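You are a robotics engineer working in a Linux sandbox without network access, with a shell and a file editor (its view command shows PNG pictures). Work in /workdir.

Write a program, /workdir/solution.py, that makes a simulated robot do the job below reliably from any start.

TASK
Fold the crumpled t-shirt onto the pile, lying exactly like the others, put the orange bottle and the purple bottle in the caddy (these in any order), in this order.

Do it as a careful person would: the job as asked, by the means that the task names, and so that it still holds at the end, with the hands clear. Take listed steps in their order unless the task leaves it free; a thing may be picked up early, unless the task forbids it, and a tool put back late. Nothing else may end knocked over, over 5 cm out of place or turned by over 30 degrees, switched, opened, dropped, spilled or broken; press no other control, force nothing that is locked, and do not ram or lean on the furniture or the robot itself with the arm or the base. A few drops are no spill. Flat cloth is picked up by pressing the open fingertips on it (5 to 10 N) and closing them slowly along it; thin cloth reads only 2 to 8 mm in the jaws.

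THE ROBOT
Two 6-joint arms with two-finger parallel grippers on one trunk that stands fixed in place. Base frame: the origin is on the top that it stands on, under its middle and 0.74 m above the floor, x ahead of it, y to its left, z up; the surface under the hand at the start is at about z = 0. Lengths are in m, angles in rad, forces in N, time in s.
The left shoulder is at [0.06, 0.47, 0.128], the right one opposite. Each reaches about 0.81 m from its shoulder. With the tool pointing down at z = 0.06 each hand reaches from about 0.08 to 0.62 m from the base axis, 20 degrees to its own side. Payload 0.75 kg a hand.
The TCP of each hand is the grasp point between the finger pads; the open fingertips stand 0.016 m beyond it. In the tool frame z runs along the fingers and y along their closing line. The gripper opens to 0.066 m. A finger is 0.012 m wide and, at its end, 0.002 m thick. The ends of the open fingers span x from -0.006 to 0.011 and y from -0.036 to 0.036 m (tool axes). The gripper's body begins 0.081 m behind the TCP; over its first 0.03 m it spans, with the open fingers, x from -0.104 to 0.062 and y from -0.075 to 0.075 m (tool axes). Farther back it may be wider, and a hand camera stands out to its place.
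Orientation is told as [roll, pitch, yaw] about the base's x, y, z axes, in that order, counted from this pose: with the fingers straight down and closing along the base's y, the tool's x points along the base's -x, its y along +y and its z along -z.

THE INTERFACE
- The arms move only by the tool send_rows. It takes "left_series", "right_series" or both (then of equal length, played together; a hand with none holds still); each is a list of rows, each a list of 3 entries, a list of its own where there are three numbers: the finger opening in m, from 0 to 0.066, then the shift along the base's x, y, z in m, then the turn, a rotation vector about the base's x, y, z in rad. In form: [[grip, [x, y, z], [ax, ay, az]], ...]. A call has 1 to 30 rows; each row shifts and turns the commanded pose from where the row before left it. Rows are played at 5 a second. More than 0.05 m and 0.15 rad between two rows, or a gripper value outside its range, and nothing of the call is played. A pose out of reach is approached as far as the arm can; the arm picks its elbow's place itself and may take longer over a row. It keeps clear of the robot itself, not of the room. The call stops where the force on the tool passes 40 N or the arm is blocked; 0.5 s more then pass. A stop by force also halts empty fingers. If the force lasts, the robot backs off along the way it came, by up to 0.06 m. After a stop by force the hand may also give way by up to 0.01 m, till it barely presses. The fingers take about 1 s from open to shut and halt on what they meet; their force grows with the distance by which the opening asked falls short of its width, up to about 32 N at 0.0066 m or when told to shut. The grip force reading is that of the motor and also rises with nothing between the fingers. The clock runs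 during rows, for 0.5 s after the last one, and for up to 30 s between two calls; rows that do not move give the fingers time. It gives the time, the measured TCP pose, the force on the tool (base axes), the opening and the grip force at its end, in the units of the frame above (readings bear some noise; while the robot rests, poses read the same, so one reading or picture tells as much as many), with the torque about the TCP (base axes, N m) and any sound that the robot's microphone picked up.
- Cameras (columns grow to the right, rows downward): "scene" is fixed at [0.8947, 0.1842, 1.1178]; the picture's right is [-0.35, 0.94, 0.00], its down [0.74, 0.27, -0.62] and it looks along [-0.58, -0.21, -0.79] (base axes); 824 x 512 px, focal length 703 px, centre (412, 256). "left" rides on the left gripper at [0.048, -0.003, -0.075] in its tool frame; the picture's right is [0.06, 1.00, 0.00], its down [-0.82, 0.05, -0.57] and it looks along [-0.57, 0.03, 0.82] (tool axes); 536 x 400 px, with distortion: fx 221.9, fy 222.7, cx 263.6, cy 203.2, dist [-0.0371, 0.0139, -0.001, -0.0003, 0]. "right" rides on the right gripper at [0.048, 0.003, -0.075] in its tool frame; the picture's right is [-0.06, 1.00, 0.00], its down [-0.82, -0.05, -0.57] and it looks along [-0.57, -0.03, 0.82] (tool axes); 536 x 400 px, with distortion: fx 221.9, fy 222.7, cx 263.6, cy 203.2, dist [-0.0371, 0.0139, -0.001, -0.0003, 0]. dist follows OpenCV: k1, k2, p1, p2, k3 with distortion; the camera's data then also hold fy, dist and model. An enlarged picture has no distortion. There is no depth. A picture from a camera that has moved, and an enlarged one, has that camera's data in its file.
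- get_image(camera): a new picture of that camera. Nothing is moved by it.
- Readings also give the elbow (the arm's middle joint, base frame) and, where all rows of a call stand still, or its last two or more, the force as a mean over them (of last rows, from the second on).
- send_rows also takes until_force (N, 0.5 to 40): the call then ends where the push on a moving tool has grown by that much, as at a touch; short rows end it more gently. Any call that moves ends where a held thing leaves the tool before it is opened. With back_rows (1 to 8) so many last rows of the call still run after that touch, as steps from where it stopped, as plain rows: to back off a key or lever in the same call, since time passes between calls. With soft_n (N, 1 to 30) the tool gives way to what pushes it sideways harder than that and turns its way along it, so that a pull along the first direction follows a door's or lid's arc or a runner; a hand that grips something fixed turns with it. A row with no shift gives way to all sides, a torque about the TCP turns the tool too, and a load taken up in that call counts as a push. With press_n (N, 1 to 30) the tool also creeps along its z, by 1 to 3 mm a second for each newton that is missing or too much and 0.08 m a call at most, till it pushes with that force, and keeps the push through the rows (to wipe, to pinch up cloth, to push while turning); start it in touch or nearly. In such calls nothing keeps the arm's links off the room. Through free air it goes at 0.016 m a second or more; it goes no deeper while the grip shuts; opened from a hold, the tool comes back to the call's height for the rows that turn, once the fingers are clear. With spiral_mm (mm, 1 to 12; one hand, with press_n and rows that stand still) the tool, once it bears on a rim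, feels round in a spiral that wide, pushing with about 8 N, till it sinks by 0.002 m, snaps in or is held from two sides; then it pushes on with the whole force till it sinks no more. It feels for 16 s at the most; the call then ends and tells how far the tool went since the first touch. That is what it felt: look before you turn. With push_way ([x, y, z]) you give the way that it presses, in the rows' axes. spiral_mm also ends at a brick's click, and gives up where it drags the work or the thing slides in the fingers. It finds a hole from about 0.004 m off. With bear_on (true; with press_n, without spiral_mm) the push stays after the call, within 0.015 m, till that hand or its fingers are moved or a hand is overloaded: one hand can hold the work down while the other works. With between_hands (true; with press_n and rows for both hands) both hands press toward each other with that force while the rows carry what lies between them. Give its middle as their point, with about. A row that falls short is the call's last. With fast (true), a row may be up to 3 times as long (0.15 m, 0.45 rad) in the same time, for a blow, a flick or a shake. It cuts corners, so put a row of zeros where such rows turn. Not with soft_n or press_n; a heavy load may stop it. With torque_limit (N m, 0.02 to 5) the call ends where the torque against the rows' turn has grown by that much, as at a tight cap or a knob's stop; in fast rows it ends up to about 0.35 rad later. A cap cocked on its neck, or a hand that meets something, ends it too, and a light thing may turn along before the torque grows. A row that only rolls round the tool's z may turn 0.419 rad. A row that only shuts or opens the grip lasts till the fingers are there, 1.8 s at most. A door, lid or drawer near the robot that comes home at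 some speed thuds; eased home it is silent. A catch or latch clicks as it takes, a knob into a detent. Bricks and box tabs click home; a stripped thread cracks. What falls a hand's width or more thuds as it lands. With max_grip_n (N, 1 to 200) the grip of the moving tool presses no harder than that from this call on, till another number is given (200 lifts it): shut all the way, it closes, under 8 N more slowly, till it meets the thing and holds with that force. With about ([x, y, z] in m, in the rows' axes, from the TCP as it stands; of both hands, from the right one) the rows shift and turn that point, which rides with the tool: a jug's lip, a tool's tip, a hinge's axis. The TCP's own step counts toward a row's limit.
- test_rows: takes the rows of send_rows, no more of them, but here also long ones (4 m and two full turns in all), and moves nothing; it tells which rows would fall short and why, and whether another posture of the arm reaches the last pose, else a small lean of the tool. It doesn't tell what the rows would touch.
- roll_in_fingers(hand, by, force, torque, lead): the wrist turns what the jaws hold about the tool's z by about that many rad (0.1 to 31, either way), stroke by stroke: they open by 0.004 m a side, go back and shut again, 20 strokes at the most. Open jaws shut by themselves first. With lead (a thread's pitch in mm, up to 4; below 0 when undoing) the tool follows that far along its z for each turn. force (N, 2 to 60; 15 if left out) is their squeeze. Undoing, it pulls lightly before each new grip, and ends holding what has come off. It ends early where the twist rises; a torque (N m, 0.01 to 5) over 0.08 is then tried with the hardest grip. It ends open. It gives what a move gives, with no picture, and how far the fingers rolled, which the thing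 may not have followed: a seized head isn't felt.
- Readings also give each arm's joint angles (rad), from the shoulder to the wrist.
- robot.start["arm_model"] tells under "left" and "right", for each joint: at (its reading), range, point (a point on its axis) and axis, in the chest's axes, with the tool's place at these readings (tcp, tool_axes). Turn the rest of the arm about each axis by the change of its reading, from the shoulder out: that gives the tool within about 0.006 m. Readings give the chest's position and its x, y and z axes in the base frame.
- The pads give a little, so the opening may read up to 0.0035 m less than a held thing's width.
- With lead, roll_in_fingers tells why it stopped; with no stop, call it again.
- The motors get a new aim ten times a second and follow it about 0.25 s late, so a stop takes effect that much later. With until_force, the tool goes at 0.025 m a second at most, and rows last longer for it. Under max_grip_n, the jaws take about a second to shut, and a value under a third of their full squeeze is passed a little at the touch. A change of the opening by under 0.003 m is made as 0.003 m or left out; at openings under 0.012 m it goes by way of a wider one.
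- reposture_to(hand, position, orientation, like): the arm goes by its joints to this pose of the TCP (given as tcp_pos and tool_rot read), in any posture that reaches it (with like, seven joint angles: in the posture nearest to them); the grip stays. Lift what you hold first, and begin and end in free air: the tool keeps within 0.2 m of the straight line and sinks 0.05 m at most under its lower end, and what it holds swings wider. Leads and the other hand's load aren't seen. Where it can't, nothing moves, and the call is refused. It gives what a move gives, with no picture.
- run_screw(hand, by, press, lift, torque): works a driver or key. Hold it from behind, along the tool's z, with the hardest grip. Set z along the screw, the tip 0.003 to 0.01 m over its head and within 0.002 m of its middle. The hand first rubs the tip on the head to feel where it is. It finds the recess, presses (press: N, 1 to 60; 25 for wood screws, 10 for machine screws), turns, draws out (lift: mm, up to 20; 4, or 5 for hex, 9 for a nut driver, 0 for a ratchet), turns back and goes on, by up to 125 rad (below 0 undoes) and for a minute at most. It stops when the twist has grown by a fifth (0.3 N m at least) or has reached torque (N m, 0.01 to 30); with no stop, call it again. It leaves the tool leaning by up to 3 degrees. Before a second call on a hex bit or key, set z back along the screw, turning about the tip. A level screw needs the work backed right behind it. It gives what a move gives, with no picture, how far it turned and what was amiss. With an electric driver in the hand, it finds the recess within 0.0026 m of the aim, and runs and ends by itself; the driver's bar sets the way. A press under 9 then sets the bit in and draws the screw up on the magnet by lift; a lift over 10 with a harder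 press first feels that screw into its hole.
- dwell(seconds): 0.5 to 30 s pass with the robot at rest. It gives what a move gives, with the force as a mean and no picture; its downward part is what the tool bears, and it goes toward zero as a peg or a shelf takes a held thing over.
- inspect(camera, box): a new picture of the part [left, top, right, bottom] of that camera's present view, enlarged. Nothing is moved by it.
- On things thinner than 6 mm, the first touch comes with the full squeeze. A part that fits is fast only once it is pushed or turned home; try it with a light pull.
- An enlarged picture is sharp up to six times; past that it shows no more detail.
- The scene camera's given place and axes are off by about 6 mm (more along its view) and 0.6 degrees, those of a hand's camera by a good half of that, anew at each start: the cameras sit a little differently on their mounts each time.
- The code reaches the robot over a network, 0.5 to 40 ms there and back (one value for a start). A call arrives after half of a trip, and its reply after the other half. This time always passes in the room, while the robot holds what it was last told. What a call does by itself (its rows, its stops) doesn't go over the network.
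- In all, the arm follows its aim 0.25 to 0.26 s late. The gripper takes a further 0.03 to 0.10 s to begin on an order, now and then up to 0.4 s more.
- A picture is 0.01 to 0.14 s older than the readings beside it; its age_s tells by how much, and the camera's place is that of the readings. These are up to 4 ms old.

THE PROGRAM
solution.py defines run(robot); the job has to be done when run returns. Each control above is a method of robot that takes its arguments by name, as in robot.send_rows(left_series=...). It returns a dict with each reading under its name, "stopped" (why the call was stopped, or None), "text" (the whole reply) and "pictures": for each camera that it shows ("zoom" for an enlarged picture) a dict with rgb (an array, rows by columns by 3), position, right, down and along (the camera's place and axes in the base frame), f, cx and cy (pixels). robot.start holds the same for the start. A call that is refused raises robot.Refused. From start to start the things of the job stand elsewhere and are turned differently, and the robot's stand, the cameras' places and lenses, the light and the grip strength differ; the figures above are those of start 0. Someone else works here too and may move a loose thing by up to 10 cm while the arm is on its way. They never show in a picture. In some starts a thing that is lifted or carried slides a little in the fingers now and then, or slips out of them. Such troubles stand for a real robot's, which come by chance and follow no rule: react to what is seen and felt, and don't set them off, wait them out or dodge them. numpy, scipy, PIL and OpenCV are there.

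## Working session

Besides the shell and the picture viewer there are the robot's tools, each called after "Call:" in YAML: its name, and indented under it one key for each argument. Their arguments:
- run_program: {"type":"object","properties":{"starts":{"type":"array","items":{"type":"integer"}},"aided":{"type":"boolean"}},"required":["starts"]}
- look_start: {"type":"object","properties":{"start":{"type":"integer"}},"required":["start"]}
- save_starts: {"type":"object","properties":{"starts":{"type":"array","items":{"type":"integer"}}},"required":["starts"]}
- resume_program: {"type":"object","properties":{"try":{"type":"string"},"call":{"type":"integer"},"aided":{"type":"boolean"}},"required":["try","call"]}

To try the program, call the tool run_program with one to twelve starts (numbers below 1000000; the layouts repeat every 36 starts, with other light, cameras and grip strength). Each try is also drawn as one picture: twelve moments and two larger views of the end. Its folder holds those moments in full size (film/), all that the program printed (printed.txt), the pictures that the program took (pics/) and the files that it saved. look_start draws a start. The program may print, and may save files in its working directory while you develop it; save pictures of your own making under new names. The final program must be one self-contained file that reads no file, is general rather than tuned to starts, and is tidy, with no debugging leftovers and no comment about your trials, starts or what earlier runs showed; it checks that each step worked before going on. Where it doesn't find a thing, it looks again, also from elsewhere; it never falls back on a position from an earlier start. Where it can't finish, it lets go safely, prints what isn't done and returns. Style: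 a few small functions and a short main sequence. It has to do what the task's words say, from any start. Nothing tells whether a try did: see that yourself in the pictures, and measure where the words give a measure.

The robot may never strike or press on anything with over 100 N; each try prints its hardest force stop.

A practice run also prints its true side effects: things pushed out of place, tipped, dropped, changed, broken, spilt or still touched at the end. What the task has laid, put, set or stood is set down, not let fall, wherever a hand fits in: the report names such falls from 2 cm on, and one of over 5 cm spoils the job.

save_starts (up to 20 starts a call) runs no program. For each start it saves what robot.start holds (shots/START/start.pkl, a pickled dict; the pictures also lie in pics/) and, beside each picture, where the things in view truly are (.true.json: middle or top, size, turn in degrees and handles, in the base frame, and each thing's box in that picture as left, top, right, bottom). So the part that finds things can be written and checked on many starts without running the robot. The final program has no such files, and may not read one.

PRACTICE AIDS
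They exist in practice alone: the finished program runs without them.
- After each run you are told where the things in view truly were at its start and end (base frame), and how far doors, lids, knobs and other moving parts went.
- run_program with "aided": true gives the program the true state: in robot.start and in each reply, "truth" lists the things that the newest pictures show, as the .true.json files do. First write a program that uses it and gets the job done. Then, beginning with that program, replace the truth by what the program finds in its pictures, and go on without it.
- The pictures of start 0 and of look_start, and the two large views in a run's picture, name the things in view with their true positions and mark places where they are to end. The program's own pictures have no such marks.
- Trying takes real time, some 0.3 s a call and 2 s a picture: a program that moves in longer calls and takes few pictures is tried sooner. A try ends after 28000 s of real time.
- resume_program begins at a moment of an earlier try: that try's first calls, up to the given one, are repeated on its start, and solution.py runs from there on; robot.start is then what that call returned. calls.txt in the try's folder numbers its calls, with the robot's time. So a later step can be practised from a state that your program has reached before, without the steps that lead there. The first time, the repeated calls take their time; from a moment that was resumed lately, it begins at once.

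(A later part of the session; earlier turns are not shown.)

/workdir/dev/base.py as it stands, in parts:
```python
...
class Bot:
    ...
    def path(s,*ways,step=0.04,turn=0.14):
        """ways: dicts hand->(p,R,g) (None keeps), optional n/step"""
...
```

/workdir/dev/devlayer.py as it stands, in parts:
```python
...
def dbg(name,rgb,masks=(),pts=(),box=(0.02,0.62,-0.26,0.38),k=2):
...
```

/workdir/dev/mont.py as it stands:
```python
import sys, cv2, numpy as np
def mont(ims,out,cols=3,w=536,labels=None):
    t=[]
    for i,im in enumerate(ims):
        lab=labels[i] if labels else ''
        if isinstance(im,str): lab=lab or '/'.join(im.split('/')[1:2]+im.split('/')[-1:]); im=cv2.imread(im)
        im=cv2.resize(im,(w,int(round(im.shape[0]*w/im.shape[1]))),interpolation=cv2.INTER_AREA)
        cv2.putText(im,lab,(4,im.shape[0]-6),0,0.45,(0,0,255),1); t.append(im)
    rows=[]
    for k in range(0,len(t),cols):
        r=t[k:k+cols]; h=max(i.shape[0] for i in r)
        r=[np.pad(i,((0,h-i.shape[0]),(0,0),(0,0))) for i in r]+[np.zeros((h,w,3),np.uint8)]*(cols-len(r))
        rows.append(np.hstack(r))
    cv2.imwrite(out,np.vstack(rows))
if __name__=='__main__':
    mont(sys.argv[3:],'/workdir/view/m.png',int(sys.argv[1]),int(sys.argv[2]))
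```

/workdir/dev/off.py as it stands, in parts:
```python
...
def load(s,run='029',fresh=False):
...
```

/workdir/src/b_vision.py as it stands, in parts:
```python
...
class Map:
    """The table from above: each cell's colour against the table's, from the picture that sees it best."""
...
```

View /workdir/runs/032_start2/film.png

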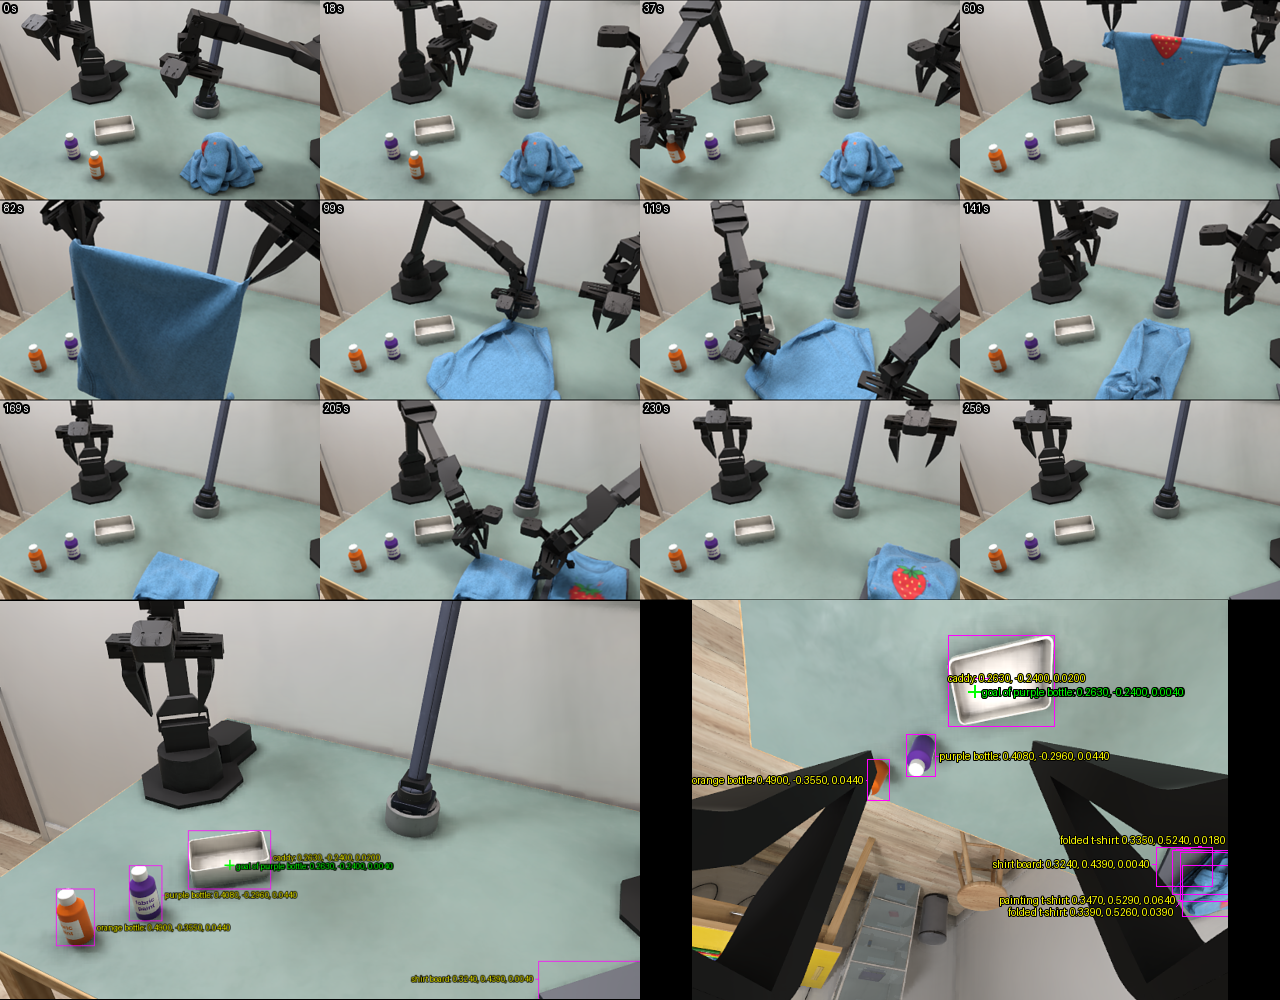

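```bash
cd /workdir && cat dev/off.py; cat > /tmp/b.py <<'E'
import sys,pickle,types,glob,json
src=''.join(open(f).read() for f in sorted(glob.glob('/workdir/src/*.py')))+open('/workdir/dev/devlayer.py').read()
exec(src)
sys.path.insert(0,'/workdir/dev')
from mont import mont
ims=[]
for s in (2,4,5):
    cams,_=pickle.load(open(f'/workdir/runs/032_start{s}/views.pkl','rb'))
    d,M=pickle.load(open(f'/workdir/runs/032_start{s}/st/120.pkl','rb'))
    a=types.SimpleNamespace(**d)
    v=Map(a,[cams[0]],0.01)
    im=dbg(None,v.rgb,box=(-0.04,0.46,0.25,0.68),k=3); ims.append(im[...,::-1].copy())
mont(ims,'/workdir/view/m.png',3,600)
E
python3 /tmp/b.py
```

```text
import glob,sys,os,pickle,time
exec(''.join(open(f).read() for f in sorted(glob.glob('/workdir/src/*.py')))+open('/workdir/dev/devlayer.py').read())
sys.path.insert(0,'/workdir/dev'); from mont import mont
STARTS=[0,2,3,6,7,9,10,19,21,25,29,31]
class A: pass
def load(s,run='029',fresh=False):
    cams,truths=pickle.load(open(f'/workdir/runs/{run}_start{s}/views.pkl','rb')); a=A(); f=f'/tmp/cal{run}_{s}.pkl'
    if os.path.exists(f) and not fresh: a.errors,a.lens=pickle.load(open(f,'rb'))
    else:
        free={h:clear_of_fingers([c for c in cams if c['hand']==h]) for h in SIDE}
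        t=time.time(); a.errors=calibrate(cams,free); print(s,'cal time',round(time.time()-t,1))
        a.lens={h:dict(free=free[h]) for h in SIDE}
        for h in SIDE: a.lens[h]['tint']=table_tint(a,[c for c in cams if c['hand']==h])
        pickle.dump((a.errors,a.lens),open(f,'wb'))
    T={}
    for t in truths:
        for x in t: T.setdefault(x['name'],x)
    return a,cams,T
```

View /workdir/view/m.png

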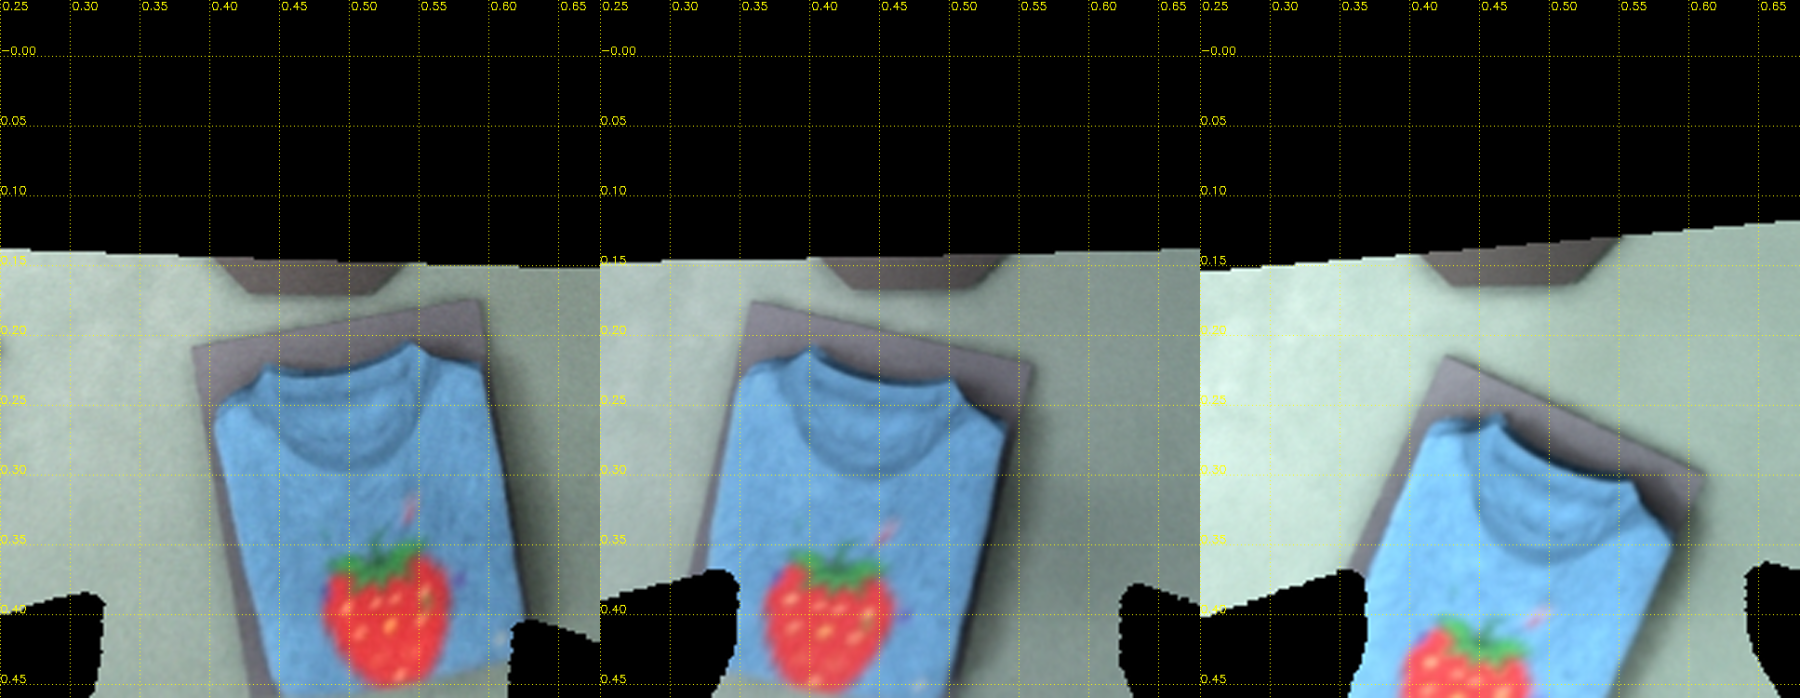

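```bash
cd /workdir && cat dev/lay.py; python3 dev/lay.py | cut -c1-170
```

```text
import json,glob,numpy as np
L=[]
for s in range(36):
    t=json.load(open(glob.glob(f'/workdir/shots/{s}/pics/*scene.true.json')[0]))['things']
    for f in glob.glob(f'/workdir/shots/{s}/pics/*.true.json'):
        t+=json.load(open(f))['things']
    g=lambda n:next((x for x in t if x['name']==n),None)
    L.append({k:g(n) for k,n in dict(heap='painting t-shirt',board='shirt board',caddy='caddy',orange='orange bottle',purple='purple bottle',top='folded t-shirt').items()})
if __name__=='__main__':
    for s,l in enumerate(L):
        f=lambda k:(f"{l[k]['centre'][0]:.3f},{l[k]['centre'][1]:+.3f}"+(f" {((l[k]['yaw']+(0 if k=='caddy' else 90))+90)%180-90:+3.0f}" if k in('board','caddy','top') else '')) if l[k] else '-'
        print(s,'heap',f('heap'),'| board',f('board'),'| top',f('top'),'| caddy',f('caddy'),'| o',f('orange'),'| p',f('purple'))
0 heap 0.289,+0.098 | board - | top - | caddy 0.241,-0.174 +84 | o 0.415,-0.182 | p 0.416,-0.314
1 heap 0.272,+0.044 | board 0.345,+0.495 -11 | top 0.350,+0.497 -10 | caddy 0.286,-0.271 -86 | o 0.444,-0.199 | p 0.389,-0.338
2 heap 0.261,+0.126 | board - | top - | caddy 0.263,-0.240 -50 | o 0.436,-0.185 | p 0.408,-0.296
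3 heap 0.359,+0.074 | board - | top - | caddy 0.258,-0.292 -90 | o 0.437,-0.242 | p 0.350,-0.348
4 heap 0.283,+0.006 | board 0.320,+0.428 -13 | top 0.324,+0.429 -12 | caddy 0.257,-0.357 +74 | o 0.371,-0.307 | p 0.434,-0.386
5 heap 0.360,+0.081 | board 0.374,+0.462 -25 | top 0.378,+0.463 -24 | caddy 0.270,-0.267 +87 | o 0.435,-0.262 | p 0.368,-0.388
6 heap 0.239,+0.181 | board - | top - | caddy 0.229,-0.238 -83 | o 0.361,-0.210 | p 0.353,-0.302
7 heap 0.247,+0.173 | board - | top - | caddy 0.252,-0.222 -84 | o 0.402,-0.144 | p 0.437,-0.265
8 heap 0.351,+0.151 | board 0.352,+0.492 -21 | top 0.357,+0.493 -20 | caddy 0.271,-0.223 -58 | o 0.411,-0.212 | p 0.430,-0.342
9 heap 0.367,+0.071 | board - | top - | caddy 0.255,-0.269 -50 | o 0.437,-0.280 | p 0.432,-0.368
10 heap 0.348,+0.175 | board - | top - | caddy 0.269,-0.187 -57 | o 0.442,-0.206 | p 0.426,-0.299
11 heap 0.271,+0.149 | board - | top - | caddy 0.259,-0.226 -81 | o 0.421,-0.157 | p 0.390,-0.302
12 heap 0.255,+0.171 | board 0.329,+0.490  +2 | top 0.333,+0.493  +3 | caddy 0.192,-0.233 -66 | o 0.401,-0.253 | p 0.333,-0.363
13 heap 0.225,+0.161 | board - | top - | caddy 0.227,-0.235 +74 | o 0.432,-0.160 | p 0.419,-0.301
14 heap 0.217,+0.073 | board 0.330,+0.421 -19 | top 0.335,+0.422 -18 | caddy 0.208,-0.322 +75 | o 0.362,-0.279 | p 0.314,-0.393
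15 heap 0.343,+0.082 | board - | top - | caddy 0.220,-0.240 -80 | o 0.450,-0.231 | p 0.367,-0.261
16 heap 0.337,+0.104 | board - | top - | caddy 0.226,-0.259 -63 | o 0.409,-0.167 | p 0.418,-0.268
17 heap 0.232,+0.045 | board - | top - | caddy 0.236,-0.239 +76 | o 0.369,-0.221 | p 0.330,-0.324
18 heap 0.265,+0.144 | board - | top - | caddy 0.270,-0.218 +74 | o 0.404,-0.212 | p 0.376,-0.297
19 heap 0.249,+0.207 | board - | top - | caddy 0.255,-0.255 +85 | o 0.404,-0.176 | p 0.358,-0.305
20 heap 0.321,-0.028 | board 0.301,+0.421 -15 | top 0.306,+0.423 -14 | caddy 0.282,-0.269 +59 | o 0.442,-0.286 | p 0.417,-0.356
21 heap 0.284,+0.189 | board - | top - | caddy 0.301,-0.240 +73 | o 0.424,-0.135 | p 0.426,-0.317
22 heap 0.350,+0.122 | board - | top - | caddy 0.250,-0.266 +79 | o 0.408,-0.170 | p 0.372,-0.309
23 heap 0.347,+0.088 | board 0.341,+0.427 +15 | top 0.344,+0.431 +15 | caddy 0.248,-0.321 -83 | o 0.419,-0.273 | p 0.428,-0.350
24 heap 0.272,+0.120 | board - | top - | caddy 0.262,-0.238 +80 | o 0.410,-0.248 | p 0.399,-0.362
25 heap 0.140,+0.128 | board - | top - | caddy 0.132,-0.250 -83 | o 0.336,-0.130 | p 0.279,-0.255
26 heap 0.238,+0.121 | board - | top - | caddy 0.223,-0.236 +10 | o 0.438,-0.176 | p 0.438,-0.265
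27 heap 0.363,+0.124 | board 0.363,+0.511 +17 | top 0.366,+0.515 +18 | caddy 0.259,-0.235 +74 | o 0.443,-0.186 | p 0.436,-0.296
28 heap 0.244,+0.050 | board - | top - | caddy 0.231,-0.327 +63 | o 0.457,-0.207 | p 0.348,-0.405
29 heap 0.237,+0.206 | board - | top - | caddy 0.223,-0.268 +37 | o 0.407,-0.131 | p 0.384,-0.272
30 heap 0.306,+0.181 | board - | top - | caddy 0.222,-0.234 +56 | o 0.409,-0.128 | p 0.363,-0.259
31 heap 0.299,+0.202 | board - | top - | caddy 0.279,-0.194 +77 | o 0.412,-0.141 | p 0.432,-0.292
32 heap 0.367,+0.119 | board - | top - | caddy 0.243,-0.204 -90 | o 0.412,-0.128 | p 0.365,-0.312
33 heap 0.276,+0.149 | board - | top - | caddy 0.259,-0.178 -69 | o 0.411,-0.157 | p 0.379,-0.256
34 heap 0.287,+0.141 | board - | top - | caddy 0.247,-0.232 +53 | o 0.449,-0.256 | p 0.403,-0.332
35 heap 0.272,+0.078 | board - | top - | caddy 0.246,-0.190 +72 | o 0.442,-0.201 | p 0.364,-0.306
```

```bash
cd /workdir && python3 dev/mont.py 2 800 $(ls runs/032_start5/pics/*zoom.png) $(ls runs/032_start5/pics/*_left.png | tail -n 4 | head -n 2) $(ls runs/032_start2/pics/*_left.png | tail -n 8 | head -n 1)
```

```text
(no output)
```

View /workdir/view/m.png

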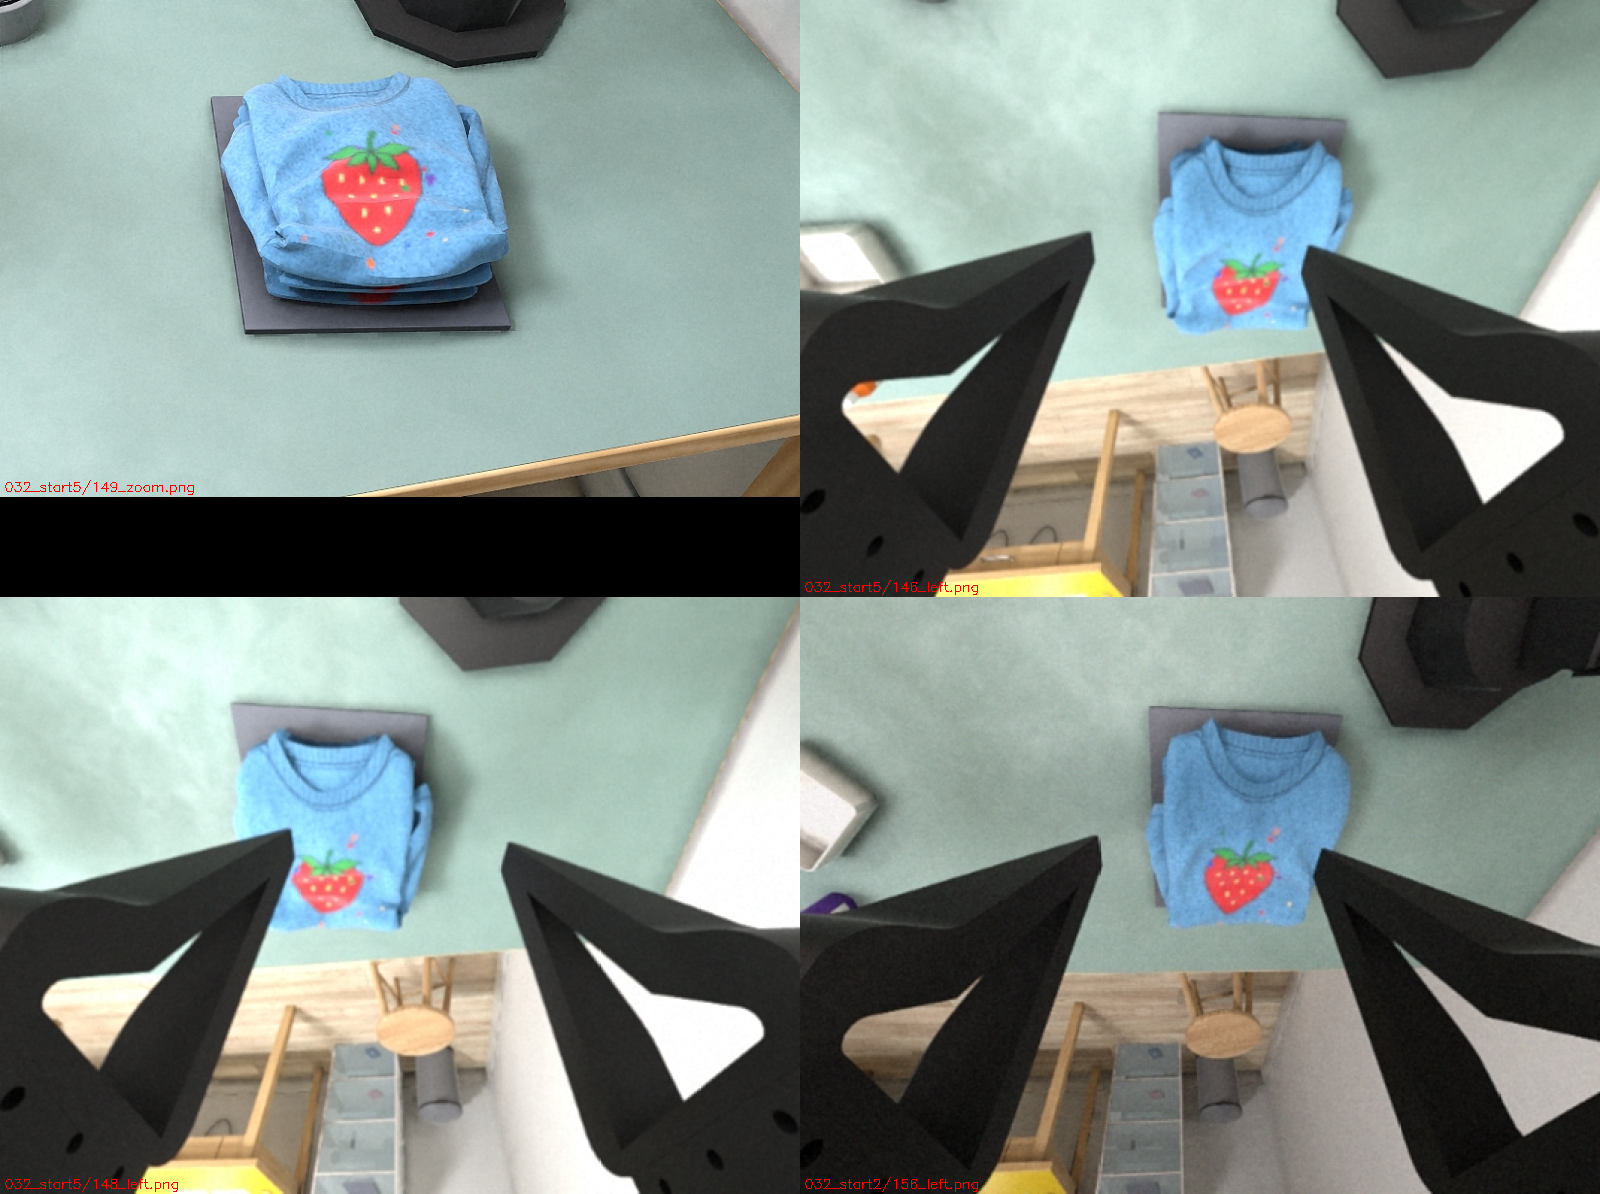

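```bash
cd /workdir && tail -n 6 runs/032_start6/log.txt | cut -c1-260; ls runs | tr '\n' ' '; ls runs/016* runs/027* runs/012* | grep -v "^st$" | tr '\n' ' '
```

```text
   truth [[0.116, -0.033, 0.027], [0.124, 0.079, 0.022], [0.339, 0.129, 0.011], [0.346, 0.028, 0.024]] neck [0.458, -0.018, 0.002] top 0.05 corners [[0.455, -0.038, 0.004], [0.43, 0.141, 0.012], [0.07, 0.112, 0.006], [0.074, -0.044, 0.004]]
[85] halve.pinch:687 t=140.6 w=1069 | l [111  93  25] F[ 1 -1  3] g0.0406 | r [109 -39  26] F[0 1 2] g0.0402 
[86] halve.pinch:688 t=141.8 w=1076 | l [109  93   9] F[ 0 -1  6] g0.0406 | r [109 -37   8] F[1 1 5] g0.0402 
[87] halve.pinch:689 t=147.9 w=1148 | l [112  93   8] F[1 2 9] g0.0008 | r [112 -34   7] F[ 1 -2 10] g0.0043 
[88] halve.fold_over:697 t=153.2 w=1223 | l [423 108  29] F[ 0 -1  2] g0.0004 | r [427 -27  29] F[1 1 2] g0.0043 
FAILED 88 the cloth is not in the fingers
003_start1 004_start1 005_start1 006_start1 007_start1 008_start1 008_start9 009_start1 010_start1 011_start1 012_start1 013_start1 014_start1 015_start1 016_start1 017_start1 018_start1 019_start1 020_start1 021_start1 022_start1 023_start1 024_start1 025_start1 026_start1 027_start1 028_start1 029_start0 029_start10 029_start19 029_start2 029_start21 029_start25 029_start29 029_start3 029_start31 029_start6 029_start7 029_start9 030_start17 030_start3 030_start4 030_start5 031_start7 032_start1 032_start11 032_start2 032_start3 032_start4 032_start5 032_start6 032_start8 runs/012_start1: calls.txt film film.png pics printed.txt solution.py  runs/016_start1: calls.txt film film.png pics printed.txt solution.py top045.png  runs/027_start1: calls.txt film film.png pics printed.txt solution.py top060.png top071.png top086.png 
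```

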